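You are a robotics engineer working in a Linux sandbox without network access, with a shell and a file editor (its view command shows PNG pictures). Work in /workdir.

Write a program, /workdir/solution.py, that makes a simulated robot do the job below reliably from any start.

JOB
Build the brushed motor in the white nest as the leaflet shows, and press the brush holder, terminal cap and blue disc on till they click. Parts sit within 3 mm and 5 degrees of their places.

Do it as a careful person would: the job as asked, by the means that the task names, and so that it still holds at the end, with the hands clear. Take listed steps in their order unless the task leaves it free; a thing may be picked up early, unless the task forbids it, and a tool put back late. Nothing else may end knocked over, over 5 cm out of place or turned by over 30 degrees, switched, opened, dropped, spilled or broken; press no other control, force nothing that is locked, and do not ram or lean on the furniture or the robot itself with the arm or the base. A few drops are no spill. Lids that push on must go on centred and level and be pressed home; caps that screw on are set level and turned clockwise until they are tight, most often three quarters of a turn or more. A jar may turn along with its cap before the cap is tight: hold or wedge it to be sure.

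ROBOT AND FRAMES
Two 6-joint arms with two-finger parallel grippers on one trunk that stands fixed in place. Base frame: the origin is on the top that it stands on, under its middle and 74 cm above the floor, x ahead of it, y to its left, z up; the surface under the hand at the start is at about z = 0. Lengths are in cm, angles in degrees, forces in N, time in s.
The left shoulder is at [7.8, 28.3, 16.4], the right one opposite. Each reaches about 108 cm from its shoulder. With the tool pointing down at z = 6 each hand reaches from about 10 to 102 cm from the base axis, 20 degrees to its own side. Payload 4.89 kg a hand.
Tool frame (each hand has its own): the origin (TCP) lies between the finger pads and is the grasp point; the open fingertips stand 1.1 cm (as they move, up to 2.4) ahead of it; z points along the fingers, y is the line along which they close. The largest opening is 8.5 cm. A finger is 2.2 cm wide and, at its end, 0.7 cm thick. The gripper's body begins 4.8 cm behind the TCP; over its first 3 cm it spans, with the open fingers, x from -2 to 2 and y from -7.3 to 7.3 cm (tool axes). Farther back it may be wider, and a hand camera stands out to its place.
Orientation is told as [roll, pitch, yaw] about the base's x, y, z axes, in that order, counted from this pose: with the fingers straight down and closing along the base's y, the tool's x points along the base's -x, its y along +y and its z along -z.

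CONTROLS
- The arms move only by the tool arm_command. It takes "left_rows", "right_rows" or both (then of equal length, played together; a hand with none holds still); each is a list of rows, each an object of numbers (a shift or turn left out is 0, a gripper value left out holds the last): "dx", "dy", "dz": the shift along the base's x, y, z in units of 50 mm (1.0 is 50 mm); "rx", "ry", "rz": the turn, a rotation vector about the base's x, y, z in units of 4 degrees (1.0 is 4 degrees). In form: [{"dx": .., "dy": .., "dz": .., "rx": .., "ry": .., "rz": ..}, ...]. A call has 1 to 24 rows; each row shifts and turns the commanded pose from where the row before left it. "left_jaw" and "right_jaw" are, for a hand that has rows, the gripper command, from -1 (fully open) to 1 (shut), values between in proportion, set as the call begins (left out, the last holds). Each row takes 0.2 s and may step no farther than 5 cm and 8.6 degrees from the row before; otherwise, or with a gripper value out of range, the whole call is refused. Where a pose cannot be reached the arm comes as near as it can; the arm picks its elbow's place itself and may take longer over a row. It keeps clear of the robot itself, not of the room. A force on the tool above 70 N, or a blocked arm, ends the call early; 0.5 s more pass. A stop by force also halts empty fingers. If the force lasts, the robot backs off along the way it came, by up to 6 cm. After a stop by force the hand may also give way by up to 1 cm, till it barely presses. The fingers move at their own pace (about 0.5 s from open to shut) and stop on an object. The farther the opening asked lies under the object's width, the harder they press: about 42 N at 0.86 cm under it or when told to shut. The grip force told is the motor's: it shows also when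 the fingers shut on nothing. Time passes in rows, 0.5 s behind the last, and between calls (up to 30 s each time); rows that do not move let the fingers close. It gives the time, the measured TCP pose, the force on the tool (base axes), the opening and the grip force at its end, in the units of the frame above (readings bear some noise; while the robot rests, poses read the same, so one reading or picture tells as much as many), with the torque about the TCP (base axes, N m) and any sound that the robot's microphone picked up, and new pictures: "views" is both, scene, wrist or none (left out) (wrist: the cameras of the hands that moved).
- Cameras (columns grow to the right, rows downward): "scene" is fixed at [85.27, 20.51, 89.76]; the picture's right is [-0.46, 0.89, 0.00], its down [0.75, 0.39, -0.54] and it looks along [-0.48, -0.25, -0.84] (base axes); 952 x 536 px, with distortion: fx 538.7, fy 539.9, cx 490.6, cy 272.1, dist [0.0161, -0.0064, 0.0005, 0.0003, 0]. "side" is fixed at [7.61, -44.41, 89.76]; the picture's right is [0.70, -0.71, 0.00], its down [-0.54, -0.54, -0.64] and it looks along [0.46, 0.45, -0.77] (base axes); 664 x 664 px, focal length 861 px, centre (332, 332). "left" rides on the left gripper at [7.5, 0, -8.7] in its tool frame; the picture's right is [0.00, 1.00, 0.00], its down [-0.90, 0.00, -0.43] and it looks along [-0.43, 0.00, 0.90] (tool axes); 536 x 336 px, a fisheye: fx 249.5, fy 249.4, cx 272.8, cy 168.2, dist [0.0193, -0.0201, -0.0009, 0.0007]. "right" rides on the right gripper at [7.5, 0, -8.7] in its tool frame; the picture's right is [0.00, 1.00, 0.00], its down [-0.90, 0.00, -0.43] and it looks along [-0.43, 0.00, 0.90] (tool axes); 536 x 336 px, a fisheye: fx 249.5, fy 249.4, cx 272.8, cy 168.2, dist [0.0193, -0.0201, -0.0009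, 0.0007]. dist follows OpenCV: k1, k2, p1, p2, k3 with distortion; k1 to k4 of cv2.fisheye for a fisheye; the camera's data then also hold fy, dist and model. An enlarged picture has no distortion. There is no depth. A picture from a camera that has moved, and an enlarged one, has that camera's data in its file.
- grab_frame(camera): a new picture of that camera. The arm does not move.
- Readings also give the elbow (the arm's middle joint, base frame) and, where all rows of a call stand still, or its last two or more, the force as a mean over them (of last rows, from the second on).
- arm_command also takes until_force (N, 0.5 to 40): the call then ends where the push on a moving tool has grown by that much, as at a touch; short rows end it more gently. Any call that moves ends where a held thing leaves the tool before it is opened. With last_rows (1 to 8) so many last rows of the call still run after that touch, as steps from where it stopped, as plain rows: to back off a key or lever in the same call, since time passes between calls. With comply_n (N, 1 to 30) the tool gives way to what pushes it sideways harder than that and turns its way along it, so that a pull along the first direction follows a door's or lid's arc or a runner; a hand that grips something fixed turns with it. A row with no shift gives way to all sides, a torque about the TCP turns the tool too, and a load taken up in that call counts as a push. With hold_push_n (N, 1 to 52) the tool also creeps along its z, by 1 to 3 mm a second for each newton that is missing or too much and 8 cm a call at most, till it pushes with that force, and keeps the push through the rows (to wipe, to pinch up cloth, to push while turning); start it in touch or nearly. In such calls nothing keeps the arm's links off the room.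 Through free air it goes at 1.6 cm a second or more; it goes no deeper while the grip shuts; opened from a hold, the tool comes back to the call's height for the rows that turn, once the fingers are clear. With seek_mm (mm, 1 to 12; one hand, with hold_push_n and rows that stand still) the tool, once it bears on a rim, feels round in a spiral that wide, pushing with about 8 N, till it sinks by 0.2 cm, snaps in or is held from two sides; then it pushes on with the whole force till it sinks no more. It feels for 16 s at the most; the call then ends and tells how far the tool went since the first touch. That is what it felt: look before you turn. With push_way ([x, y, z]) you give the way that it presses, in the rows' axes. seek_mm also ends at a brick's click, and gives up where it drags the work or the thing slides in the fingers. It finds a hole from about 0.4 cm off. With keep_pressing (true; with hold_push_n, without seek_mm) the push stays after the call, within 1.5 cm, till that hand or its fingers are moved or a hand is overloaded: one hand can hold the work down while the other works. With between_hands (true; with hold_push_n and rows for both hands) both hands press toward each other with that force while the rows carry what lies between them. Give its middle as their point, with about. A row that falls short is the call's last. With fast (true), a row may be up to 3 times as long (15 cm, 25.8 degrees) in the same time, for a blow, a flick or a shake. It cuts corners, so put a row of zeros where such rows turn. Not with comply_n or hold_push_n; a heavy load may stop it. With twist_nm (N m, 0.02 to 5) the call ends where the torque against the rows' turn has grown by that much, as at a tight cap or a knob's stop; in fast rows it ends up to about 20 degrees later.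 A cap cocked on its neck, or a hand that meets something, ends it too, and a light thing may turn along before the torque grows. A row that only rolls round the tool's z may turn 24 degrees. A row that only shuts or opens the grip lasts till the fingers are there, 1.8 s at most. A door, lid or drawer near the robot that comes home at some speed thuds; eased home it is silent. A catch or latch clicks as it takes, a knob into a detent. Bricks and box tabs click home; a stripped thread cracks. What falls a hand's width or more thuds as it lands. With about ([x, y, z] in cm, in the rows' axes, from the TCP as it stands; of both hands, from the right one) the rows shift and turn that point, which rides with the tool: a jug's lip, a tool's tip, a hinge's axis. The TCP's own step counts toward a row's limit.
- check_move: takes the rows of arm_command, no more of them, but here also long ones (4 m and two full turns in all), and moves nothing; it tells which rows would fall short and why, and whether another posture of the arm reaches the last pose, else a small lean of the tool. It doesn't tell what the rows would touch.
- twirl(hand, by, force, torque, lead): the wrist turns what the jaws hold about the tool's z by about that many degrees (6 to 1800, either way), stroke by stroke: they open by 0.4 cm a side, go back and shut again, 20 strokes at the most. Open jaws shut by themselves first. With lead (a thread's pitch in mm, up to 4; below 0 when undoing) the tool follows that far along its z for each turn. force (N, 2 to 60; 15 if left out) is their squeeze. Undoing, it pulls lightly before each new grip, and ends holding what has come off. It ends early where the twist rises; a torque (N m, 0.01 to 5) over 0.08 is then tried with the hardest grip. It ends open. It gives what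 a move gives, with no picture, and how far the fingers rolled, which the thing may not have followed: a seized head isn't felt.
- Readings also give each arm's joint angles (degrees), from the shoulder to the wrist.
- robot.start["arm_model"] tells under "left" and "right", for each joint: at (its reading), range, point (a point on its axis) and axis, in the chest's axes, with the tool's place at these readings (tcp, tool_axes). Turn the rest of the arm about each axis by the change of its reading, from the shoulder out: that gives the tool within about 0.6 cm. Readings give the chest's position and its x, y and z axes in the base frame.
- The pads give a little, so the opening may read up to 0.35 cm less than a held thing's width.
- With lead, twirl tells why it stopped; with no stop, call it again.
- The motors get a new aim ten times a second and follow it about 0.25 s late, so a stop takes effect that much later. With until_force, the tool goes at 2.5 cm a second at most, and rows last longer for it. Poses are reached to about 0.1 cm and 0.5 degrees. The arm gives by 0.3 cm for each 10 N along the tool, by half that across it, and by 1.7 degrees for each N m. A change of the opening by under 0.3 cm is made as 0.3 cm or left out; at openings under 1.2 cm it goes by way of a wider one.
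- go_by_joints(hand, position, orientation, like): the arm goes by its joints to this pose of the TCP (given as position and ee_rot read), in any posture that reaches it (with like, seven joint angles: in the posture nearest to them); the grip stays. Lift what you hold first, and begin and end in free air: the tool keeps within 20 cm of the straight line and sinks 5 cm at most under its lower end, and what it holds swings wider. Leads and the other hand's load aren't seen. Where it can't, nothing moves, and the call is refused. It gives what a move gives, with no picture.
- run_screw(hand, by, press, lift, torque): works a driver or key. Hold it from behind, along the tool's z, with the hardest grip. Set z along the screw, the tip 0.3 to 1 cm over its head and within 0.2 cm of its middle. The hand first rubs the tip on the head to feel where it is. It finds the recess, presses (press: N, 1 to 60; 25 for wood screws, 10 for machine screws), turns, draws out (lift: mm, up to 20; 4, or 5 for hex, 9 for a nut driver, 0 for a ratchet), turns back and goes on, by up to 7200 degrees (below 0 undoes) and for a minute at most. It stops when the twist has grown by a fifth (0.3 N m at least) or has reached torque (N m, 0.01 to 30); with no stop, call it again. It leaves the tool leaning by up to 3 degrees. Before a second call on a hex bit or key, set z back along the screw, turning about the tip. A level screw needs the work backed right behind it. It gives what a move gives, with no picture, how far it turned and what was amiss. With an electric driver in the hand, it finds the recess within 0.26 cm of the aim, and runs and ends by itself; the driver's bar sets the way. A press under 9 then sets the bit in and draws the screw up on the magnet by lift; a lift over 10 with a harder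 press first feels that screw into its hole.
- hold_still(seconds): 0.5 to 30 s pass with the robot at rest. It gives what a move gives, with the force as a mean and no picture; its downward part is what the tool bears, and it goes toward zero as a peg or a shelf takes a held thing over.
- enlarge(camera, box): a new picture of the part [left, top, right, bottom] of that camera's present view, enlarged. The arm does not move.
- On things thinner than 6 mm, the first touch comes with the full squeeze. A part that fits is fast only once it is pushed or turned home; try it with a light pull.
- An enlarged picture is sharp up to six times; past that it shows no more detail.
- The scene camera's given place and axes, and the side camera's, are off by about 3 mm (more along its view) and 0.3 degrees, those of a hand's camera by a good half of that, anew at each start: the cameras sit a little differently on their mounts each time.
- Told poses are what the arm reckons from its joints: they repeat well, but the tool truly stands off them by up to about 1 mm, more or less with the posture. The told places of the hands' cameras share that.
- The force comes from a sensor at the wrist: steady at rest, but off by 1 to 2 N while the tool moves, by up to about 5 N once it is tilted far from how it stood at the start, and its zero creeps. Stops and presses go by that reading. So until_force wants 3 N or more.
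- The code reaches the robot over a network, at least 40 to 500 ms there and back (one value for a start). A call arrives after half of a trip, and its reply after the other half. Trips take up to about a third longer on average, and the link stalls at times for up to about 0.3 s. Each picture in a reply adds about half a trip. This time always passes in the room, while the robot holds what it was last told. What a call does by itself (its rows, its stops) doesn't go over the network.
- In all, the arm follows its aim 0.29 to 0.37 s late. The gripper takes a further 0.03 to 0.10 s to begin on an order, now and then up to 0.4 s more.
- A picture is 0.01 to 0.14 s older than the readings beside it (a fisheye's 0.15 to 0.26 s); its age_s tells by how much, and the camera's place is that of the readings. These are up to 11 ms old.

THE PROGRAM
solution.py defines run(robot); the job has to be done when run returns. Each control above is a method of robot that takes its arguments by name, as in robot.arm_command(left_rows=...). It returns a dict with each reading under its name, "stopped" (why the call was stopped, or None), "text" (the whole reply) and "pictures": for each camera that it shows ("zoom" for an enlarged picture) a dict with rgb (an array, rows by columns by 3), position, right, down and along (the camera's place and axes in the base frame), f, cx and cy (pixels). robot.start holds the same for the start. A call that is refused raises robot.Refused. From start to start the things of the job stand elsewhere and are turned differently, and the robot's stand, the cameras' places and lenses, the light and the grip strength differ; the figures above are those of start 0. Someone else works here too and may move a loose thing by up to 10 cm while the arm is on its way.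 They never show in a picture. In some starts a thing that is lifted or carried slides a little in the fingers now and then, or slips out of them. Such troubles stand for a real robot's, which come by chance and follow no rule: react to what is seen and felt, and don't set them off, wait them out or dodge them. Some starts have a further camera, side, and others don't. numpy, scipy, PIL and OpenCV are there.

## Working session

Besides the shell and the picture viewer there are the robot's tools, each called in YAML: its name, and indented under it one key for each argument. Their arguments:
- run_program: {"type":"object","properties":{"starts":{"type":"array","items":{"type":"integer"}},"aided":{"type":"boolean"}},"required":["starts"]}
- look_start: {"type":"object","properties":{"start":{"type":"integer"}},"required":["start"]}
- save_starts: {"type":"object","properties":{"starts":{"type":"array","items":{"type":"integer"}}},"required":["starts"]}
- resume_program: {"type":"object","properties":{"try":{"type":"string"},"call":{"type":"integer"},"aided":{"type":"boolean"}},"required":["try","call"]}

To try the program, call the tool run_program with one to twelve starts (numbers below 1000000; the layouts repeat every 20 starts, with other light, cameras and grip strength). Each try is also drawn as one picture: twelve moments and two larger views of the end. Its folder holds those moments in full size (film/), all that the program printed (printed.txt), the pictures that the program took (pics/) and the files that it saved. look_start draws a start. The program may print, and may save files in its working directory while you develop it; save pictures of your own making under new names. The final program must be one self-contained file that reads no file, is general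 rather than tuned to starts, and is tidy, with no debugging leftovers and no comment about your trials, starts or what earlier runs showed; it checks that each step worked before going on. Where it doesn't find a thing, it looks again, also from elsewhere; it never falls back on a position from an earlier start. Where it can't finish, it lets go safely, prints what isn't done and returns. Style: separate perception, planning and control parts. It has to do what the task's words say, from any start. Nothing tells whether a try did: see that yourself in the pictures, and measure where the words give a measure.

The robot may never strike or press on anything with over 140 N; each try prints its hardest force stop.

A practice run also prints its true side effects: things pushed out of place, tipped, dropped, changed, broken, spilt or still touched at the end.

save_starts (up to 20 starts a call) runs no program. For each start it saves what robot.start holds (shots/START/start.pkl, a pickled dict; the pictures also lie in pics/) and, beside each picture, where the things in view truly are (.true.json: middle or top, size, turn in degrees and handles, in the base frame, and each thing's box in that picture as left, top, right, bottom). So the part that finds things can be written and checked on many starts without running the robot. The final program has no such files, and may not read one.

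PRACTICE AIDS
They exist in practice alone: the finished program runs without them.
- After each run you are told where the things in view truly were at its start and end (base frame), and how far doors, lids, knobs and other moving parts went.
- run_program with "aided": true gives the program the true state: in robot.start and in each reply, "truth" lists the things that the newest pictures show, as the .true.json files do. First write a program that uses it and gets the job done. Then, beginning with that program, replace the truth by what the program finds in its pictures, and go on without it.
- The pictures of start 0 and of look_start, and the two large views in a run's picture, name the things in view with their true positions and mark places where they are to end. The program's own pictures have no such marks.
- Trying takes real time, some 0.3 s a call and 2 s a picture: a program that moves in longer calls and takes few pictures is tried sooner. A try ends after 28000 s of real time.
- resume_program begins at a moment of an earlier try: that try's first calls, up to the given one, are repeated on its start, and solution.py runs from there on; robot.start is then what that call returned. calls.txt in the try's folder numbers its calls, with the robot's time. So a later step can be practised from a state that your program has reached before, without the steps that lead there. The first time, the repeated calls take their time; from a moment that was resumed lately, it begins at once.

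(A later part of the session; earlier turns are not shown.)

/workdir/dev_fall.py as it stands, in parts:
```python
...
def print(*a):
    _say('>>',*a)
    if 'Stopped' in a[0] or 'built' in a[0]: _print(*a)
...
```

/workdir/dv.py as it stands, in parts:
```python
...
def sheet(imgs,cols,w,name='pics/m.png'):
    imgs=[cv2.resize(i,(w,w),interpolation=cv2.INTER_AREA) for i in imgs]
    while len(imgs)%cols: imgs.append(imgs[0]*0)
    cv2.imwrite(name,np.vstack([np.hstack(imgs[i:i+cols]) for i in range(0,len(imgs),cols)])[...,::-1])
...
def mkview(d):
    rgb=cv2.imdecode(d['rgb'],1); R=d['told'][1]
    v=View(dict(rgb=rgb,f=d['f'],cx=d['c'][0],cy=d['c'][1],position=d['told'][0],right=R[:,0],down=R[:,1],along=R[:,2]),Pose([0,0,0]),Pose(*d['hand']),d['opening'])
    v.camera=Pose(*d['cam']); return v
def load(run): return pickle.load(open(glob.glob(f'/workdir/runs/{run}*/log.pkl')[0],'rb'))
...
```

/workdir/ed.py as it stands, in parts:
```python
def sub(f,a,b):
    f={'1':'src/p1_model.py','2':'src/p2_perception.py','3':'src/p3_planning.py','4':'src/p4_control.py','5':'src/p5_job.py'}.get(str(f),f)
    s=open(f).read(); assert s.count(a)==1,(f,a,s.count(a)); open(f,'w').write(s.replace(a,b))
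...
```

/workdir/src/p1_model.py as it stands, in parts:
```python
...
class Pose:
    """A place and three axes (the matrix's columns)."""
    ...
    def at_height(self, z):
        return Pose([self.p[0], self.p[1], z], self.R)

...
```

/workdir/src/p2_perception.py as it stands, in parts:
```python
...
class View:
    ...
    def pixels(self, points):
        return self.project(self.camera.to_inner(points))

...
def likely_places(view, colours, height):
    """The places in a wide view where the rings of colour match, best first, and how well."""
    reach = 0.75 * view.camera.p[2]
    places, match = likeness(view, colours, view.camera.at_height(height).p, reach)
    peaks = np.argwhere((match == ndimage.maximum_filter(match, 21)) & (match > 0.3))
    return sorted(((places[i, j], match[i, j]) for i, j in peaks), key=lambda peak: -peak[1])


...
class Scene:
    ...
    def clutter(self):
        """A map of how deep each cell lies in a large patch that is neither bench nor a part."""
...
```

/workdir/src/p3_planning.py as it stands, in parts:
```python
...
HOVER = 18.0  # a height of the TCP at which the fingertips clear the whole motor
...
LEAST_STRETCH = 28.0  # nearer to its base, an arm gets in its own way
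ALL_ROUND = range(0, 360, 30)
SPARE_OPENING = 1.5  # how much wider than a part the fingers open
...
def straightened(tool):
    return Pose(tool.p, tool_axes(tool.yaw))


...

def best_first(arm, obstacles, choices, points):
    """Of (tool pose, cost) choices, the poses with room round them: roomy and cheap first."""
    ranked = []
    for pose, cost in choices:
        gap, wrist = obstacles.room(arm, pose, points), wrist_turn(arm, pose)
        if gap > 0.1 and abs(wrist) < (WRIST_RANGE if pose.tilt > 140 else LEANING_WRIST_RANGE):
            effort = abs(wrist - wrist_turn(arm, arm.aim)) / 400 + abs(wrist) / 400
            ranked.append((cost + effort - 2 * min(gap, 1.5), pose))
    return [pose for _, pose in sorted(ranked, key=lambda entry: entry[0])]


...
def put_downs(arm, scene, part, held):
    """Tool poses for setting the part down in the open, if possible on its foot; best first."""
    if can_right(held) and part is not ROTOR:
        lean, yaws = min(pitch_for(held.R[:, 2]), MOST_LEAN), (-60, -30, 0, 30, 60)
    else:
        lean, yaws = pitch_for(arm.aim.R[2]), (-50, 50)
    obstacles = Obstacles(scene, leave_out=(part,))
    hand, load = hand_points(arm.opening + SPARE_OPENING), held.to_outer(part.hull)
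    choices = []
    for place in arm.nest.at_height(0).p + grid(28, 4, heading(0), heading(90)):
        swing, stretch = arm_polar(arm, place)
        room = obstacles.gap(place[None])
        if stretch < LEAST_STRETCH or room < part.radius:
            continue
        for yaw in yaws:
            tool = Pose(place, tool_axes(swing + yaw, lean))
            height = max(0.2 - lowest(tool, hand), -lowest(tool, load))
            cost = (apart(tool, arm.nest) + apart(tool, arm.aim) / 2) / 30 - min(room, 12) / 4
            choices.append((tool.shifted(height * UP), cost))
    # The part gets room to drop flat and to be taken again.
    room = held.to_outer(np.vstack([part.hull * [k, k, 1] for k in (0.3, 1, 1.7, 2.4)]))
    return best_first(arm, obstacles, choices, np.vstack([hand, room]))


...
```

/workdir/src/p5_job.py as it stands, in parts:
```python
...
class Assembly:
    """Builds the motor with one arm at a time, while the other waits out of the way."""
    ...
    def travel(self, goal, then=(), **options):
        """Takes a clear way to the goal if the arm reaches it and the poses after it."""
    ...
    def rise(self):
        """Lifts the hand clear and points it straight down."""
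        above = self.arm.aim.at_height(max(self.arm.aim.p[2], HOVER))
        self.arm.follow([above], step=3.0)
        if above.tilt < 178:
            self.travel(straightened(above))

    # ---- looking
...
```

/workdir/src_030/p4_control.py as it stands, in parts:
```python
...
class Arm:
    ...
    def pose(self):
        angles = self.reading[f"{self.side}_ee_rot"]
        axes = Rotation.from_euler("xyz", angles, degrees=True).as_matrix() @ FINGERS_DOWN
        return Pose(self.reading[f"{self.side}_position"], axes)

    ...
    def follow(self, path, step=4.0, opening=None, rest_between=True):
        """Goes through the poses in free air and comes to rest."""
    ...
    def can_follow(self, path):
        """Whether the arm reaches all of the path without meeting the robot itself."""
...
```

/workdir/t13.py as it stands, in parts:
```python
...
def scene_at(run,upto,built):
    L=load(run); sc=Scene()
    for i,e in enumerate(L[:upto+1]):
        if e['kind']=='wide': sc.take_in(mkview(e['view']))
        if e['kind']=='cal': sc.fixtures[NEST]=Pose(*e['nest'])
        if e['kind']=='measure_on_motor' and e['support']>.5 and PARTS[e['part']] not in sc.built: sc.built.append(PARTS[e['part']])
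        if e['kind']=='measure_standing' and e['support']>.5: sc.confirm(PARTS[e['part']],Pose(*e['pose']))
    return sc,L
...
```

```bash
cd /workdir; cat ed.py; python3 - <<'E'
import pickle,glob,numpy as np
for f in sorted(glob.glob('shots/*/start.pkl'),key=lambda s:int(s.split('/')[1]))[:20]:
    s=pickle.load(open(f,'rb'))
    print(f.split('/')[1],[np.round(s['arm_model'][k]['point'][0],1).tolist() for k in('left','right')],end=' | ')
E
echo; sed -n 1,555p src/p2_perception.py
```

```text
def sub(f,a,b):
    f={'1':'src/p1_model.py','2':'src/p2_perception.py','3':'src/p3_planning.py','4':'src/p4_control.py','5':'src/p5_job.py'}.get(str(f),f)
    s=open(f).read(); assert s.count(a)==1,(f,a,s.count(a)); open(f,'w').write(s.replace(a,b))
def between(f,a,b,new):
    f={'1':'src/p1_model.py','2':'src/p2_perception.py','3':'src/p3_planning.py','4':'src/p4_control.py','5':'src/p5_job.py'}.get(str(f),f)
    s=open(f).read(); assert s.count(a)==1,(f,a,s.count(a)); i=s.index(a); j=s.index(b,i+1) if b else len(s); open(f,'w').write(s[:i]+new+s[j:])
0 [[6.0, 42.0, 0.0], [6.0, -42.0, 0.0]] | 1 [[6.0, 42.0, 0.0], [6.0, -42.0, 0.0]] | 2 [[6.0, 42.0, 0.0], [6.0, -42.0, 0.0]] | 3 [[6.0, 42.0, 0.0], [6.0, -42.0, 0.0]] | 4 [[6.0, 42.0, 0.0], [6.0, -42.0, 0.0]] | 5 [[6.0, 42.0, 0.0], [6.0, -42.0, 0.0]] | 6 [[6.0, 42.0, 0.0], [6.0, -42.0, 0.0]] | 7 [[6.0, 42.0, 0.0], [6.0, -42.0, 0.0]] | 8 [[6.0, 42.0, 0.0], [6.0, -42.0, 0.0]] | 9 [[6.0, 42.0, 0.0], [6.0, -42.0, 0.0]] | 10 [[6.0, 42.0, 0.0], [6.0, -42.0, 0.0]] | 11 [[6.0, 42.0, 0.0], [6.0, -42.0, 0.0]] | 12 [[6.0, 42.0, 0.0], [6.0, -42.0, 0.0]] | 13 [[6.0, 42.0, 0.0], [6.0, -42.0, 0.0]] | 14 [[6.0, 42.0, 0.0], [6.0, -42.0, 0.0]] | 15 [[6.0, 42.0, 0.0], [6.0, -42.0, 0.0]] | 16 [[6.0, 42.0, 0.0], [6.0, -42.0, 0.0]] | 17 [[6.0, 42.0, 0.0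], [6.0, -42.0, 0.0]] | 18 [[6.0, 42.0, 0.0], [6.0, -42.0, 0.0]] | 19 [[6.0, 42.0, 0.0], [6.0, -42.0, 0.0]] | 
# ======================================================================================
# Perception: colours find the parts, their round edges measure them
# ======================================================================================

CELL = 0.15  # the grid on which parts are searched for
SURE = 0.4  # a sighting with a lower score may well be something else


def camera_pose(shot):
    u, _, vt = np.linalg.svd(np.array([shot["right"], shot["down"], shot["along"]], float).T)
    return Pose(shot["position"], u @ vt)


def lens_pixels(lens, tangents):
    """Where directions fall in a hand camera's plain picture."""
    radius = np.linalg.norm(tangents, axis=-1, keepdims=True) + 1e-9
    if lens.get("model") == "fisheye":
        angle = np.arctan(radius)
        bent = angle * (1 + sum(k * angle ** (2 * i + 2) for i, k in enumerate(lens["dist"])))
        tangents = tangents * bent / radius
    return np.array([lens["cx"], lens["cy"]]) + lens["f"] * tangents


def sample(image, pixels):
    """The image's values at the pixels, and zero outside it."""
    grid = pixels.astype(np.float32).reshape(-1, pixels.shape[-2], 2)
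    values = cv2.remap(image, grid[..., 0], grid[..., 1], cv2.INTER_LINEAR)
    return values.reshape(pixels.shape[:-1] + image.shape[2:])


def ramp(value, zero, one):
    return np.clip((value - zero) / (one - zero), 0, 1)


def colour_maps(rgb):
    """How much each pixel has of each named colour; brightness counts from the bench's."""
    logs = np.log(cv2.GaussianBlur(rgb.astype(np.float32), (0, 0), 0.7) + 4)
    red, blue = logs[..., 0] - logs[..., 1], logs[..., 2] - logs[..., 1]
    green = ramp(red, -0.2, -0.35) * ramp(blue, 0.05, -0.1)
    bench = logs[..., 1][green > 0.9]
    light = logs[..., 1] - np.median(bench if bench.size > 2000 else logs[..., 1])
    grey = ramp(abs(red), 0.35, 0.2) * ramp(abs(blue + 0.05), 0.45, 0.3)
    return {"green": green * ramp(light, -1.4, -1.0), "grey": grey,
            "metal": ramp(red, -0.25, -0.1) * ramp(blue, 0.3, 0.15),
            "white": grey * ramp(light, -0.1, 0.15), "black": grey * ramp(light, 0.2, -0.1),
            "dark": ramp(light, -0.2, -0.6), "blue": ramp(blue, 0.15, 0.4),
            "yellow": ramp(blue, -0.3, -0.5) * ramp(red, -0.3, -0.1) * ramp(red, 0.6, 0.45),
            "brass": ramp(blue, -0.5, -0.7),
            "copper": ramp(blue, -0.2, -0.4) * ramp(red, 0.2, 0.4),
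            "orange": ramp(blue, -0.2, -0.4) * ramp(red, 0.48, 0.62)}


class View:
    """An enlarged picture from a hand camera, with the hand as it stood."""

    def __init__(self, shot, mount_error, hand, opening):
        self.rgb, self.focus = shot["rgb"], shot["f"]
        self.centre = np.array([shot["cx"], shot["cy"]])
        self.told_camera = camera_pose(shot)
        self.camera = self.told_camera @ mount_error
        self.hand, self.opening = hand, opening

    @cached_property
    def colours(self):
        return colour_maps(self.rgb)

    @cached_property
    def gradients(self):
        """The products of the colour gradients: xx, xy and yy."""
        image = cv2.GaussianBlur(np.sqrt(self.rgb.astype(np.float32) / 255 + 0.01), (0, 0), 1.2)
        dy, dx = np.gradient(image, axis=(0, 1))
        return np.dstack([(a * b).sum(axis=2) for a, b in ((dx, dx), (dx, dy), (dy, dy))])

    def project(self, points):
        """The pixels of points in the camera's frame."""
        return self.centre + self.focus * points[..., :2] / np.maximum(points[..., 2:], 0.1)

    def pixels(self, points):
        return self.project(self.camera.to_inner(points))

    def contrast(self, pixels, normals):
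        """How much faster the colour changes across a line than along it."""
        xx, xy, yy = np.moveaxis(sample(self.gradients, pixels), -1, 0)
        x, y = np.moveaxis(normals, -1, 0)
        across = x * x * xx + 2 * x * y * xy + y * y * yy
        return np.maximum(np.sqrt(abs(across)) - np.sqrt(abs(xx + yy - across)), 0)

    def sees(self, points, bodies):
        """Which points lie in the picture, hidden neither by the fingers nor by the bodies."""
        pixels = self.pixels(points)
        seen = np.all((pixels > 3) & (pixels < np.array(self.rgb.shape[1::-1]) - 4), axis=-1)
        rays = unit(self.camera.p - points)
        for part, pose in bodies:
            spots = points[:, None] + np.arange(0.15, 13, 0.15)[:, None] * rays[:, None]
            seen &= ~part.contains(pose.to_inner(spots)).any(axis=1)
        start, way = self.hand.to_inner(points), rays @ self.hand.R + 1e-9
        for corners in finger_boxes(self.opening) + [[-0.1], [0.1]]:
            crossings = (corners[:, None] - start) / way
            enters, leaves = crossings.min(axis=0).max(axis=1), crossings.max(axis=0).min(axis=1)
            seen &= leaves < np.maximum(enters, 0)
        return seen


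class Outline:
    """The edges of a part that one view shows, to be laid onto the picture."""

    def __init__(self, view, part, pose, others=()):
        points, directions = part.edges
        eye = pose.to_inner(view.camera.p)
        if not pose.upright and np.hypot(*eye[:2]) > 0.8 * abs(eye[2]):
            points, directions = map(np.vstack, zip(part.edges, part.flanks(eye)))
        seen = view.sees(pose.to_outer(points), [(part, pose), *others])
        self.view, self.points, self.directions = view, points[seen], directions[seen]
        self.found = np.zeros(len(self.points), bool)

    def lay(self, pose, shifts=np.zeros(3)):
        """The edges' pixels and normals, for a pose and shifts in the camera's frame."""
        points = pose.to_outer(self.points)
        along = (self.view.project(points + 0.01 * self.directions @ pose.R.T)
                 - self.view.project(points))
        normals = along[:, ::-1] * [1, -1] / (np.linalg.norm(along, axis=1, keepdims=True) + 1e-9)
        return self.view.project(points + shifts[..., None, :]), normals

    def scores(self, pose, shifts):
        """How well the edges lie on the picture's, for each shift of the pose."""
        camera = self.view.camera
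        contrast = self.view.contrast(*self.lay(camera.inverse() @ pose, shifts @ camera.R))
        return (contrast / (contrast + 0.01)).sum(axis=1) / max(len(self.points), 40)

    def best_of(self, poses, shifts):
        """Of all poses with all shifts, the one that lies best on the picture's edges."""
        scores = [self.scores(pose, shifts) for pose in poses]
        i, j = np.unravel_index(np.argmax(scores), (len(poses), len(shifts)))
        return poses[i].shifted(shifts[j])

    def snap(self, pose, reach):
        """Pairs each edge point with a strong and near edge within reach pixels."""
        pixels, self.normals = self.lay(pose)
        steps = np.arange(-reach, reach + 0.1, 0.25)
        normals = self.normals[:, None]
        contrast = self.view.contrast(pixels[:, None] + steps[:, None] * normals, normals)
        contrast = ndimage.gaussian_filter1d(contrast, 2, axis=1, mode="nearest")
        middle, steps = contrast[:, 1:-1], steps[1:-1]
        peaks = (middle >= contrast[:, :-2]) & (middle > contrast[:, 2:]) & (middle > 0.004)
        weights = peaks * np.sqrt(middle) * np.exp(-(steps / reach) ** 2)
        self.found = peaks.any(axis=1)
        self.targets = pixels + steps[weights.argmax(axis=1), None] * self.normals

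    def misses(self, pose):
        gaps = self.view.project(pose.to_outer(self.points)) - self.targets
        return (gaps * self.normals).sum(axis=1)[self.found]

    def support(self, pose):
        """The share of the edge points that have an edge of the picture at their place."""
        near = max(1.0, 0.02 * self.view.focus / pose.p[2])
        return np.sum(abs(self.misses(pose)) < near) / max(len(self.points), 40)


def fit_outlines(outlines, poses_of, spread, reaches=(4, 3, 2.5), blur=3.0):
    """Finds the values, about spread in size, for which poses_of lays the outlines best.

    Neighbouring edge points err together, so each counts as being off by blur pixels.
    Before each round the edges are paired anew within its reach, unless that is zero.
    """
    def misses(values, tolerance):
        gaps = np.concatenate([o.misses(pose) for o, pose in zip(outlines, poses_of(values))])
        softened = np.sign(gaps) * tolerance * np.sqrt(np.log1p((gaps / tolerance) ** 2))
        return np.concatenate([softened / blur, values / spread])

    values = np.zeros(len(spread))
    for reach in reaches:
        if reach:
            for outline, pose in zip(outlines, poses_of(values)):
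                outline.snap(pose, reach)
        values = least_squares(misses, values, x_scale=spread, args=(reach / 3 or 20,)).x
    return values, np.mean([o.support(pose) for o, pose in zip(outlines, poses_of(values))])


def grid(reach, step, *directions):
    """Shifts that cover a line or a square."""
    steps = np.arange(-math.ceil(reach / step), math.ceil(reach / step) + 1) * step
    return np.stack(np.meshgrid(*[steps] * len(directions)), -1).reshape(
        -1, len(directions)) @ np.array(directions, float)


def measure_standing(view, part, guess, reach, others=()):
    """The pose of an upright part within reach of the guess, and its edges' support."""
    outline = Outline(view, part, guess, others)
    if len(outline.points) < 20:
        return guess, 0.0
    step = max(2.5 * np.linalg.norm(guess.p - view.camera.p) / view.focus, reach / 30)
    start = outline.best_of([guess], grid(reach, min(step, 0.1), heading(0), heading(90)))
    if part.plate:
        start = outline.best_of([start.turned(yaw * UP) for yaw in np.arange(-90, 90, 0.6)],
                                np.zeros((1, 3)))
    outline = Outline(view, part, start, others)
    if len(outline.points) < 20:
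        return guess, 0.0

    def pose_of(values):
        return start.shifted([values[0], values[1], 0]).turned(values[2] * UP)

    values, support = fit_outlines([outline], lambda v: [view.camera.inverse() @ pose_of(v)],
                                   np.array([1.0, 1.0, 5.0 if part.plate else 1e-3]))
    return pose_of(values), support


def measure_fallen(view, part, guesses, reach):
    """The pose of a part that has tipped over, near one of the guesses, and its edges' support."""
    shifts, starts = grid(reach, max(0.08, reach / 9), heading(0), heading(90)), []
    for guess in guesses:
        outline = Outline(view, part, guess)
        if len(outline.points) >= 20:
            scores = outline.scores(guess, shifts)
            starts.append((scores.max(), guess.shifted(shifts[scores.argmax()])))

    def refine(start):
        def pose_of(values):
            rotation = values[3] * UP + values[4] * start.R[:, 1]
            return start.turned(rotation, part.middle(start)).shifted(values[:3])

        values, support = fit_outlines(
            [Outline(view, part, start)], lambda v: [view.camera.inverse() @ pose_of(v)],
            np.array([1.0, 1.0, 0.15, 10.0, 3.0]), reaches=(6, 4, 2.5))
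        return pose_of(values), support

    starts.sort(key=lambda start: -start[0])
    return max((refine(start) for _, start in starts[:6]), key=lambda fit: fit[1],
               default=(guesses[0], 0.0))


def fallen_guesses(part, place, tilts, yaw=0.0, spread=180.0):
    """Poses in which the part may lie at the place, tipped toward about yaw."""
    step = min(10, 25 / part.fallen_grips[0][1])
    return [part.tipped(place, yaw + turned, tilt) for tilt in tilts
            for turned in (np.arange(-spread, spread, step * (1 if 45 < tilt < 135 else 3))
                           if tilt < 175 else [0])]


def measure_held(view, part, held):
    """The pose of a part in the tool's frame, from near held, and its edges' support."""
    foot = Pose(-part.rings[0][1] * UP)

    def refine(start):
        top = start @ foot.inverse()

        def pose_of(values):
            return top.shifted(view.hand.R @ values[:3]).turned(view.hand.R @ values[3:]) @ foot

        values, support = fit_outlines(
            [Outline(view, part, start)], lambda v: [view.camera.inverse() @ pose_of(v)],
            np.array([0.3, 0.2, 0.3, 0.7, 2.0, 1e-3]))
        return pose_of(values), support

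    pose = view.hand @ held
    outline, top = Outline(view, part, pose), pose @ foot.inverse()
    near = refine(outline.best_of([pose], grid(0.3, 0.03, heading(0), heading(90))))
    # Between the pads the part can only slide in their plane and swing about the closing line.
    closing, ray = view.hand.R[:, 1], unit(top.p - view.camera.p)
    slides = grid(1.2, 0.03, unit(np.cross(ray, closing)))[:, None] + grid(1.2, 0.2, ray)
    slid = outline.best_of([top.turned(pitch * closing) @ foot for pitch in range(-20, 21, 2)],
                           slides.reshape(-1, 3))
    far = refine(slid)
    pose, support = far if far[1] > near[1] + 0.05 else near
    return view.hand.inverse() @ pose, support


def measure_on_motor(view, part, seat, others, heights):
    """The pose of a part near the motor's axis at one of the heights, and its edges' support."""
    fits = []
    for height in heights:
        start = seat.shifted(height * UP)
        outline = Outline(view, part, start, others)
        if len(outline.points) < 20:
            continue
        shifts = grid(0.12, 0.04, heading(0), heading(90))[:, None] + grid(0.15, 0.05, UP)
        start = outline.best_of([start], shifts.reshape(-1, 3))
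        values, support = fit_outlines(
            [outline], lambda v: [view.camera.inverse() @ start.shifted(v)],
            np.array([0.1, 0.1, 0.2]))
        fits.append((start.shifted(values), support))
    return max(fits, key=lambda fit: fit[1], default=(seat, 0.0))


def ring_colour(view, pose, colour, inner, outer, height, first=0.0):
    """How much of the colour a ring about the pose's axis shows, for each half degree."""
    points = np.linspace(inner, outer, 12)[:, None, None] * circle(0.5, first) + height * UP
    return sample(view.colours[colour], view.pixels(pose.to_outer(points))).mean(axis=0)


def measure_turn(view, part, pose):
    """The pose, turned about its axis onto the nearest of the part's marks."""
    if not part.marks:
        return pose
    colour, inner, outer, height, first, number = part.marks
    angles = np.arange(0, 360, 0.5)
    amount = ring_colour(view, pose, colour, inner, outer, height, first)
    period = 360 / number
    rough = np.angle(amount @ np.exp(2j * np.pi * angles / period), deg=True) / number
    # Each mark counts the same, so that the sides that the camera sees of them cancel.
    offsets = wrap(angles - rough, period)
    marks = np.round((angles - rough) / period).astype(int) % number
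    amount = amount * (abs(offsets) < 40)
    weights, moments = np.bincount(marks, amount), np.bincount(marks, amount * offsets)
    seen = weights > 0.1 * weights.max()
    if seen.sum() < 2:
        return None
    return pose @ Pose([0, 0, 0], turn((rough + np.mean(moments[seen] / weights[seen])) * UP))


def outline_of_nest(view, nest, built):
    """The nest's edges paired with the picture's, however far along its view the camera is off."""
    best, best_support = None, 0.4
    for depth in sorted(np.arange(-1.3, 1.35, 0.13), key=abs):
        guess = nest.shifted(depth * view.camera.R[:, 2])
        pose, support = measure_standing(view, NEST, guess, 1.0, motor_bodies(guess, built))
        if support > best_support:
            best, best_support = pose, support
        if best_support > 0.7:
            break
    if best is None:
        return None
    outline = Outline(view, NEST, best, motor_bodies(best, built))
    outline.snap(view.camera.inverse() @ best, 4)
    return outline


def calibrate(views, nest, built):
    """How a camera sits on its mount and where the nest stands, from views all round it."""
    outlines = list(filter(None, (outline_of_nest(view, nest, built) for view in views)))
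    if len(outlines) < 3:
        return None

    def unknowns(values):
        return (Pose(values[:3], turn(values[3:6])),
                nest.shifted([values[6], values[7], 0]).turned(values[8:]))

    def poses_of(values):
        error, pose = unknowns(values)
        return [(outline.view.told_camera @ error).inverse() @ pose for outline in outlines]

    spread = np.array([0.2, 0.2, 0.35, 0.2, 0.2, 0.2, 1.0, 1.0, 0.1, 0.1, 5.0])
    values, support = fit_outlines(outlines, poses_of, spread, reaches=(0, 4, 3), blur=5.0)
    return unknowns(values) if support > 0.5 else None


def motor_bodies(nest, built):
    return [(part, nest @ Pose(part.seat * UP)) for part in built]


def ring_kernel(inner, outer):
    """A mean over a ring, on the search grid."""
    cells = math.ceil(outer / CELL) + 1
    radius = CELL * np.hypot(*np.mgrid[-cells:cells + 1, -cells:cells + 1])
    kernel = ramp(radius, outer + CELL / 2, outer - CELL / 2)
    if inner:
        kernel *= ramp(radius, inner - CELL / 2, inner + CELL / 2)
    return (kernel / kernel.sum()).astype(np.float32)


def likeness(view, colours, middle, reach):
    """Places on a grid around the middle, and how well the rings of colour match there."""
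    rim = math.ceil(max(colour[2] for colour in colours) / CELL) + 1
    steps = CELL * np.arange(-round(reach / CELL) - rim, round(reach / CELL) + rim + 1)
    places = np.stack(np.meshgrid(middle[0] + steps, middle[1] + steps, [middle[2]]), -1)[:, :, 0]
    match, shares = 1.0, 0.0
    for colour, inner, outer, height, least in colours:
        plane = sample(view.colours[colour], view.pixels(places + height * UP))
        share = cv2.filter2D(plane, -1, ring_kernel(inner, outer))
        match, shares = match * np.clip(share / least, 0, 1), shares + share / len(colours)
    return places[rim:-rim, rim:-rim], (match * (0.9 + 0.1 * shares))[rim:-rim, rim:-rim]


def likely_places(view, colours, height):
    """The places in a wide view where the rings of colour match, best first, and how well."""
    reach = 0.75 * view.camera.p[2]
    places, match = likeness(view, colours, view.camera.at_height(height).p, reach)
    peaks = np.argwhere((match == ndimage.maximum_filter(match, 21)) & (match > 0.3))
    return sorted(((places[i, j], match[i, j]) for i, j in peaks), key=lambda peak: -peak[1])


def shows_foot(view, part, pose):
    """Whether the part turns its foot to the camera, where the pose has its top."""
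    top = pose @ Pose(part.height * UP)
    if unit(view.camera.p - top.p) @ top.R[:, 2] < 0.15:
        return False
    if part is CAN:
        shifts = grid(0.4, 0.04, top.R[:, 0], top.R[:, 1])
        return Outline(view, SHAFT_HOLE, top).scores(top, shifts).max() > 0.55
    if not part.face or not 60 < pose.tilt < 120:
        return False
    *ring, least = part.face
    return ring_colour(view, pose, *ring).mean() < least


def recognise(view, part, guess, reach):
    """The pose of the part within reach of the guess, or None if it is not there."""
    if guess.upright:
        pose, support = measure_standing(view, part, guess, reach)
        in_colour = guess.p[2] > 1 or likeness(view, part.colours, pose.p, CELL)[1].max() > 0.4
        found = support > 0.4 and in_colour
    else:
        guesses = fallen_guesses(part, part.middle(guess), part.falls, guess.yaw, 20)
        pose, support = measure_fallen(view, part, guesses, reach)
        # The can mirrors the bench, so its flanks are faint.
        found = support > (0.2 if part is CAN else 0.3) and not pose.upright
    if not found:
        return None
    if shows_foot(view, part, pose):
        return part.tipped(part.middle(pose), pose.yaw + 180, 180 - pose.tilt)
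    return measure_turn(view, part, pose) if pose.upright else pose


@dataclass
class Sighting:
    part: Part
    pose: Pose
    score: float
    camera: np.ndarray

    @cached_property
    def sight_line(self):
        """Points on the line from the bench through what was seen, toward the camera."""
        spot = (self.pose.p + self.part.colours[0][3] * UP if self.pose.upright
                else self.part.middle(self.pose))
        ray = unit(self.camera - spot)
        return spot + np.arange(-spot[2], 25, 0.25)[:, None] * ray / ray[2]

    def falls_on(self, part, pose):
        """Whether what was seen may just as well be a piece of the other part."""
        if self.part is ROTOR and part is STAND:
            return False
        return part.distance(pose.to_inner(self.sight_line)).min() < 0

    def matches(self, part, pose, reach=1.5):
        return (self.part is part and self.pose.upright == pose.upright
                and apart(self.pose, pose) < reach)


def search(view, part):
    """The places in a wide view that look like the upright part."""
    sightings = []
    for place, match in likely_places(view, part.colours, part.rest)[:8]:
        guess = Pose(place, turn([0, 0, 90]))
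        if view.sees(guess.to_outer(part.edges[0]), ()).mean() > 0.9:
            pose, support = measure_standing(view, part, guess, 0.6)
            sightings.append(Sighting(part, pose, match * support, view.camera.p))
    return sightings


def search_fallen(view, part, stands_alone):
    """The places in a wide view that look like the part tipped over and like nothing else."""
    sightings = []
    for place, match in likely_places(view, part.fallen_colours, 0):
        guesses = fallen_guesses(part, place, part.falls)
        if (len(sightings) < 4 and stands_alone(Sighting(part, guesses[-1], match, view.camera.p))
                and view.sees(place + part.radius * grid(1, 1, heading(0), heading(90)), ()).all()):
            pose, support = measure_fallen(view, part, guesses, 1.2)
            sightings.append(Sighting(part, pose, match * support, view.camera.p))
    return sightings


class Scene:
    """What the pictures so far tell of the bench."""
    SEARCH_ORDER = (NEST, DISC, ROTOR, CAP, BRUSH_HOLDER, SLEEVE, MAGNET, CAN)  # plainest first
    CORNER, SIZE = np.array([-30.0, -80.0]), (140, 160)  # of the bench's map, in cells of 1 cm

    def __init__(self):
        self.sightings, self.doubts, self.built = [], [], []
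        self.fixtures = {MAST: Pose([0, 0, 0])}
        self.bare = np.zeros(self.SIZE, bool)
        x, y = np.indices(self.SIZE) + self.CORNER[:, None, None]
        self.cells = np.dstack([x, y, 0 * x])

    def take_in(self, view):
        """Notes the bare bench and the standing parts that a wide view shows."""
        self.bare |= sample(view.colours["green"], view.pixels(self.cells)) > 0.7
        for part in self.SEARCH_ORDER:
            if part in self.built or part in self.fixtures:
                continue
            fresh = search(view, part)
            for old in self.sightings:
                if (old.part is part and old.pose.upright
                        and not any(new.matches(part, old.pose) for new in fresh)
                        and view.sees(old.pose.to_outer(1.5 * part.edges[0]), ()).all()):
                    old.score *= 0.3
            self.add(fresh)

    def take_in_fallen(self, view, part):
        """Notes where a wide view may show the part tipped over."""
        others = [other for other in self.places().items() if other[0] is not part]
        clutter = self.clutter()

        def stands_alone(seen):
            return (self.read(clutter, seen.sight_line).max() < 0
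                    and not any(seen.falls_on(*other) for other in others))

        self.add(search_fallen(view, part, stands_alone))

    def add(self, sightings):
        for seen in sightings:
            seen.score *= 0.3 ** sum(seen.matches(*doubt, reach=0.7) for doubt in self.doubts)
        self.sightings += sightings

    def doubt(self, part, pose):
        """Notes that the part is not at that place."""
        self.doubts.append((part, pose))
        for old in self.sightings:
            if old.matches(part, pose):
                old.score *= 0.05

    def confirm(self, part, pose):
        """Notes a place that a close view has shown."""
        self.forget(part)
        self.sightings.append(Sighting(part, pose, 0.8, pose.p + 30 * UP))
        if part is ROTOR:
            self.fixtures.setdefault(STAND, pose.at_height(0))

    def note_put_down(self, part, pose):
        """Notes that the part is let go in that pose; unless it lies, it is yet to settle."""
        self.forget(part)
        if abs(pose.tilt - 90) < 10:
            self.confirm(part, part.tipped(part.middle(pose), bearing(pose.R[:, 2]), 90))

    def forget(self, part):
        self.sightings = [old for old in self.sightings if old.part is not part]
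        self.doubts = [doubt for doubt in self.doubts if doubt[0] is not part]

    def places(self, least_score=0.15):
        """The likeliest pose of each thing; no two are given the same spot of a picture."""
        places = dict(self.fixtures)
        if NEST in places:
            places.update(motor_bodies(places[NEST], self.built))
        for part in self.SEARCH_ORDER:
            free = [seen for seen in self.sightings
                    if seen.part is part and part not in places and seen.score > least_score
                    and not any(seen.falls_on(*other) for other in places.items())]
            if free:
                places[part] = max(free, key=lambda seen: seen.score).pose
            if part is ROTOR and free:
                places.setdefault(STAND, places[ROTOR].at_height(0))
        return places

    def clutter(self):
        """A map of how deep each cell lies in a large patch that is neither bench nor a part."""
        covered = ~self.bare
        for part, pose in self.places(SURE).items():
            covered &= part.distance(pose.at_height(0).to_inner(self.cells)) > 1.5
        patches, _ = ndimage.label(ndimage.binary_opening(covered, np.ones((3, 3))))
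        covered = (patches > 0) & (np.bincount(patches.ravel())[patches] > 60)
        return ndimage.distance_transform_edt(covered) - ndimage.distance_transform_edt(~covered)

    def read(self, bench_map, points):
        return ndimage.map_coordinates(bench_map, (points[:, :2] - self.CORNER).T, order=1,
                                       mode="nearest")
```

```bash
cd /workdir; awk '/DROP.*magnet/{f=1} f' runs/031_start5/log.txt | grep -v "on_motor.*sup 0\.[0-3]\|File \|~~\|^    " | head -36 | cut -c1-200; cat show.py; cat t13.py
```

```text
DROP magnet ring 3.3 from nest, z 16
>> The magnet ring needs another attempt: dropped.
#53 wide [19 9 18]
#58 wide [42 -18 34]
#59 wide [42 18 34]
#60 wide [22 20 34]
#61 wide [24 -14 34]
#62 wide [32 0 34]
#63 wide [40 -36 34]
#64 wide [34 31 34]
#65 wide [58 -20 34]
#66 wide [56 18 34]
  found 0.22@[2 38]t0 0.17@[6 -1]t0 0.16@[51 -55]t0 0.16@[46 -55]t0 0.16@[11 36]t0 0.15@[4 -2]t0 0.13@[10 -35]t0 0.12@[42 -55]t0
>> The magnet ring needs another attempt: it was not found where a hand can get at it.
#67 wide [32 0 38]
#72 wide [42 18 34]
#73 wide [42 -18 34]
#74 wide [22 -20 34]
#75 wide [24 14 34]
#76 wide [32 0 34]
#77 wide [40 36 34]
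#78 wide [34 -31 34]
#79 wide [58 20 34]
#80 wide [56 -18 34]
  found 0.25@[2 -38]t0 0.24@[10 -36]t0 0.23@[11 -45]t90 0.18@[9 35]t0 0.18@[42 -54]t0 0.18@[5 -35]t0 0.17@[4 2]t0 0.16@[8 -35]t0
#81 standing magnet ring [41.34 -54.77 0.00] d [-1.03 -0.42 0.00] rot [0.0 0.0 -0.0] sup 0.07 like 0.55
#82 wide [43 -54 18]
>> The magnet ring needs another attempt: it was not found where a hand can get at it.
#83 wide [32 -0 38]
#88 wide [42 -18 34]
#89 wide [42 18 34]
#90 wide [22 20 34]
#91 wide [24 -14 34]
#92 wide [32 -0 34]
#93 wide [40 -36 34]
#94 wide [34 31 34]
from dv import *
import sys
L=load(sys.argv[1]); ids=[int(a) for a in sys.argv[2:]] or [i for i,e in enumerate(L) if 'pose' in e]
ims=[label(shown(L[i]),f"{i} {L[i].get('support',0):.2f}") for i in ids]
n=len(ims); cols=3 if n<=6 else 4 if n<=12 else 7
sheet(ims,min(cols,n),536 if n<=6 else 450 if n<=12 else 280)
from dv import *
import sys
def scene_at(run,upto,built):
    L=load(run); sc=Scene()
    for i,e in enumerate(L[:upto+1]):
        if e['kind']=='wide': sc.take_in(mkview(e['view']))
        if e['kind']=='cal': sc.fixtures[NEST]=Pose(*e['nest'])
        if e['kind']=='measure_on_motor' and e['support']>.5 and PARTS[e['part']] not in sc.built: sc.built.append(PARTS[e['part']])
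        if e['kind']=='measure_standing' and e['support']>.5: sc.confirm(PARTS[e['part']],Pose(*e['pose']))
    return sc,L
if __name__=='__main__':
    sc,L=scene_at('024_start124',45,None); sc.forget(CAP)
    pose=CAP.tipped([49.2,-7.4,0],0,180); sc.confirm(CAP,pose)
    d=sc.clutter(); 
    for y in range(-16,2,2): print(y,d[30+44:30+62,80+y].round(0).astype(int))
    ob=Obstacles(sc,(CAP,))
    for g,c in leaning_grasps(CAP,pose)[::2]:
        P=g.to_outer(hand_points(5.7)); print(round(wrap(g.yaw)),round(180-g.tilt),round(ob.gap(P),1),end=' | ')
    sheet([mkview(L[i]['view']).rgb for i in (35,36,37)],3,536)
```

```bash
cd /workdir; cat > t20.py <<'E'
from t13 import *
sc,L=scene_at('031_start5',66,None)
v=mkview(L[60]['view']); im=v.rgb.copy()
print(v.pixels(np.array([[-7.5,26.4,1.9]])), im.shape)
print([(p.round(1),round(m,2)) for p,m in likely_places(v,MAGNET.fallen_colours,0)][:8])
d=sc.clutter()
for y in range(20,34,2): print(y,d[30-14:30+2,80+y].round(0).astype(int))
sheet([im],1,700)
E
python3 t20.py
```

```text
[[354.598 -54.7  ]] (536, 536, 3)
[(array([ 1.4, 38.1,  0. ]), np.float32(0.97)), (array([3.7, 2.3, 0. ]), np.float32(0.92)), (array([11.3, 38.9,  0. ]), np.float32(0.87)), (array([ 7.4, 35.4,  0. ]), np.float32(0.87)), (array([27.7, -2.8,  0. ]), np.float32(0.53)), (array([23.3,  6.9,  0. ]), np.float32(0.46))]
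20 [ -6  -7  -8  -9 -10 -10 -11 -11 -12 -13 -13 -14 -15 -15 -16 -16]
22 [ -6  -6  -7  -8  -8  -9  -9 -10 -11 -11 -12 -13 -13 -14 -14 -14]
24 [ -4  -5  -5  -6  -6  -7  -8  -8  -9 -10 -10 -11 -11 -12 -12 -12]
26 [ -3  -3  -4  -4  -5  -6  -6  -7  -8  -8  -9  -9 -10 -10 -10 -10]
28 [-1 -1 -2 -3 -4 -4 -5 -5 -6 -6 -7 -8 -8 -9 -8 -8]
30 [ 1  1 -1 -1 -2 -3 -3 -4 -4 -5 -6 -6 -7 -7 -6 -6]
32 [ 3  2  1  1 -1 -1 -1 -2 -3 -4 -4 -5 -6 -5 -4 -4]
```

View /workdir/pics/m.png

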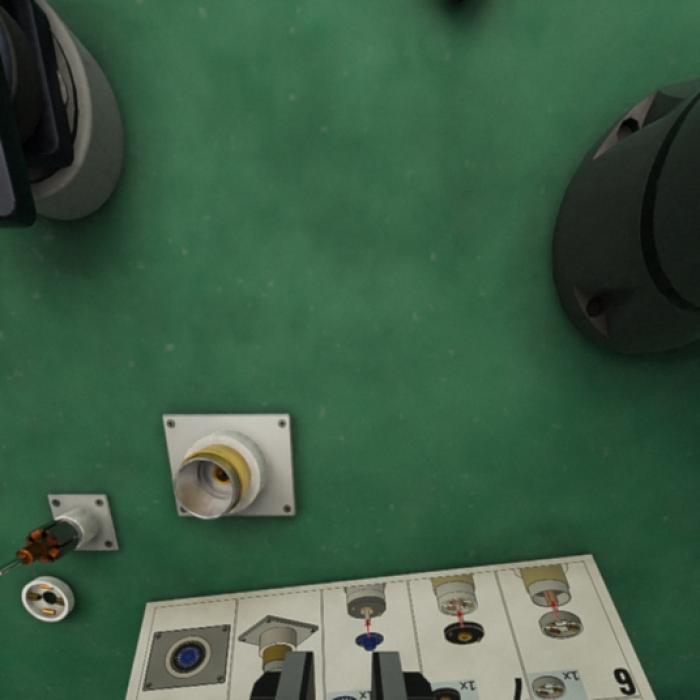

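```bash
cd /workdir; python3 - <<'E'
from ed import *
sub(3,'''        if stretch < LEAST_STRETCH or room < part.radius:
            continue''','''        to_other_arm = np.linalg.norm(place - arm.base * [1, -1, 1])
        if stretch < LEAST_STRETCH or to_other_arm < ARM_ROOM or room < part.radius:
            continue''')
sub(3,'''ALL_ROUND =''','''ARM_ROOM = 20.0  # nearer to the other arm's base, the fingers have no room to open
ALL_ROUND =''')
sub(3,'''def best_first(''','''def ways_up(tool):
    """Ways to get the hand clear: straight up, or else first back along its fingers."""
    return [[start, start.at_height(max(start.p[2], HOVER))]
            for start in (tool, tool @ Pose([0, 0, -5]))]


def best_first(''')
sub(5,'''        above = self.arm.aim.at_height(max(self.arm.aim.p[2], HOVER))
        self.arm.follow([above], step=3.0)
        if above.tilt < 178:
            self.travel(straightened(above))
''','''        leaning = self.arm.aim.tilt < 178
        up, back = ways_up(self.arm.aim)
        self.arm.follow(back if leaning and not self.arm.can_follow(up) else up, step=3.0)
        if leaning:
            self.travel(straightened(self.arm.aim))
''')
E
cat > dev_x.py <<'E'
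def run(robot):
    a=Assembly(robot); arm=a.arm
    up,back=ways_up(arm.aim)
    _print(arm.can_follow(up),arm.can_follow(back))
    arm.follow(back,step=3.0); _print(arm.pose.p)
E
grep -n "self.lens = \|self.base = " src/p4_control.py; cat build.sh; cat dev_y.py | head -20
```

```text
29:        self.base = np.array([*robot.start["arm_model"][side]["point"][0][:2], 0.0])
32:        self.lens = robot.start["pictures"][side]
#!/bin/bash
cd /workdir; python3 - "$@" <<'P'
import sys,glob
s='\n\n'.join(open(f).read().rstrip('\n')+'\n' for f in sorted(glob.glob('src/p*.py'))+sys.argv[1:])
open('solution.py','w').write(s)
compile(s,'solution.py','exec')
P
def _run(robot):
    A=Assembly(robot); A.park(A.idle); arm=A.arm
    arm.follow([arm.aim.at_height(38),Pose([58,20,38],tool_axes(0)),Pose([58,20,34],tool_axes(0))])
    c=Arm.command
    def cc(self,rows,*a,**k):
        r=c(self,rows,*a,**k); _print(len(rows),self.pose.p,round(self.pose.yaw),self.reading['right_joint angles'],self.reading['text'].splitlines()[0][:200]); return r
    Arm.command=cc
    _print([p.p.round().tolist() for p in arc_path(arm,-140,52)[::6]])
    try: A.park(arm)
    except Trouble as t: _print(t)
```

```bash
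cd /workdir; cat > solution.py <<'E'
import numpy as np
from scipy.spatial.transform import Rotation
def run(robot):
    R=Rotation.from_euler("xyz",robot.start["right_ee_rot"],degrees=True).as_matrix()@np.diag([-1,1,-1.])
    b=-R[:,2]
    rows=[dict(dx=b[0],dy=b[1],dz=b[2]),{"dz":2.6}]
    print(robot.check_move(right_rows=rows)["text"])
E
```

```text
(no output)
```

resume_program:
  try: "031_start10"
  call: 242
  aided: true

```text
start 10: the program ran to its end; ended at 302 s after 1 calls; force stops 0; side effects: none; picture: runs/033_start10/film.png
truly, at the start (base frame, cm): large motor can middle [29.4, 21.0, 3.0], turned 166.0 degrees; flux sleeve middle [27.4, 37.0, 1.6], turned -94.0 degrees; ferrite magnet ring middle [12.4, 22.8, 1.8], turned -124.0 degrees; large wound rotor middle [27.0, -4.0, 6.3], turned -90.0 degrees; brush holder middle [32.3, -12.2, 0.8], turned 142.0 degrees; terminal cap middle [21.9, -18.9, 0.8], turned 23.0 degrees; speed sensor disc middle [12.5, 16.0, 0.7], turned -101.0 degrees; leaflet middle [49.2, 10.5, 13.3], turned -91.0 degrees
truly, at the end (base frame, cm): large motor can middle [22.0, 10.0, 6.2], turned 163.0 degrees; flux sleeve middle [22.1, 10.0, 6.0], turned 7.0 degrees; ferrite magnet ring middle [12.7, 29.7, 1.8], turned 2.0 degrees; large wound rotor middle [27.0, -4.0, 6.3], turned -90.0 degrees; brush holder middle [32.3, -12.2, 0.8], turned 142.0 degrees; terminal cap middle [21.9, -18.9, 0.8], turned 23.0 degrees; speed sensor disc middle [12.5, 16.0, 0.7], turned -101.0 degrees; leaflet middle [49.2, 10.5, 13.3], turned -91.0 degrees
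every row is in reach
```

```bash
cd /workdir; rm -rf src_033; cp -r src src_033; ./build.sh dev_log.py; awk 'length>100' src/*.py; cat summ.py
```

```text
import glob,sys,re
for d in sorted(glob.glob(f'runs/{sys.argv[1]}*'),key=lambda d:int(d.split('start')[1])):
    L=open(d+'/log.txt').read().splitlines(); o=[]
    sup=lambda k:min([float(re.search(r'sup (\S+)',l)[1]) for l in L if k in l and 'sup' in l] or [9])
    snaps=[(re.search(r"push_n': (\d+)",l) or [0,'-'])[1] for l in L if 'snap' in l]
    turns=[l.split()[-1] for l in L if 'on_motor' in l and 'turn' in l]
    slides=[(l.split()[2],re.search(r' d (\[.*?\]) rot (\[.*?\])',l).groups()) for l in L if ' held ' in l and 'sup' in l and (abs(float(re.search(r' d \[\S+ \S+ (\S+)\]',l)[1]))>.15 or abs(float(re.search(r'rot \[\S+ (\S+)',l)[1]))>1.2)]
    print(d.split('start')[1],'seek',sum('seek_mm' in l for l in L),'snap',*snaps,'turn',*turns,'held',sup(' held '),'mot',sup('on_motor'),'cal',sum(' cal ' in l for l in L),'wide',sum(' wide ' in l for l in L),'thud',sum('thud' in l for l in L),L[-1],slides or '')
```

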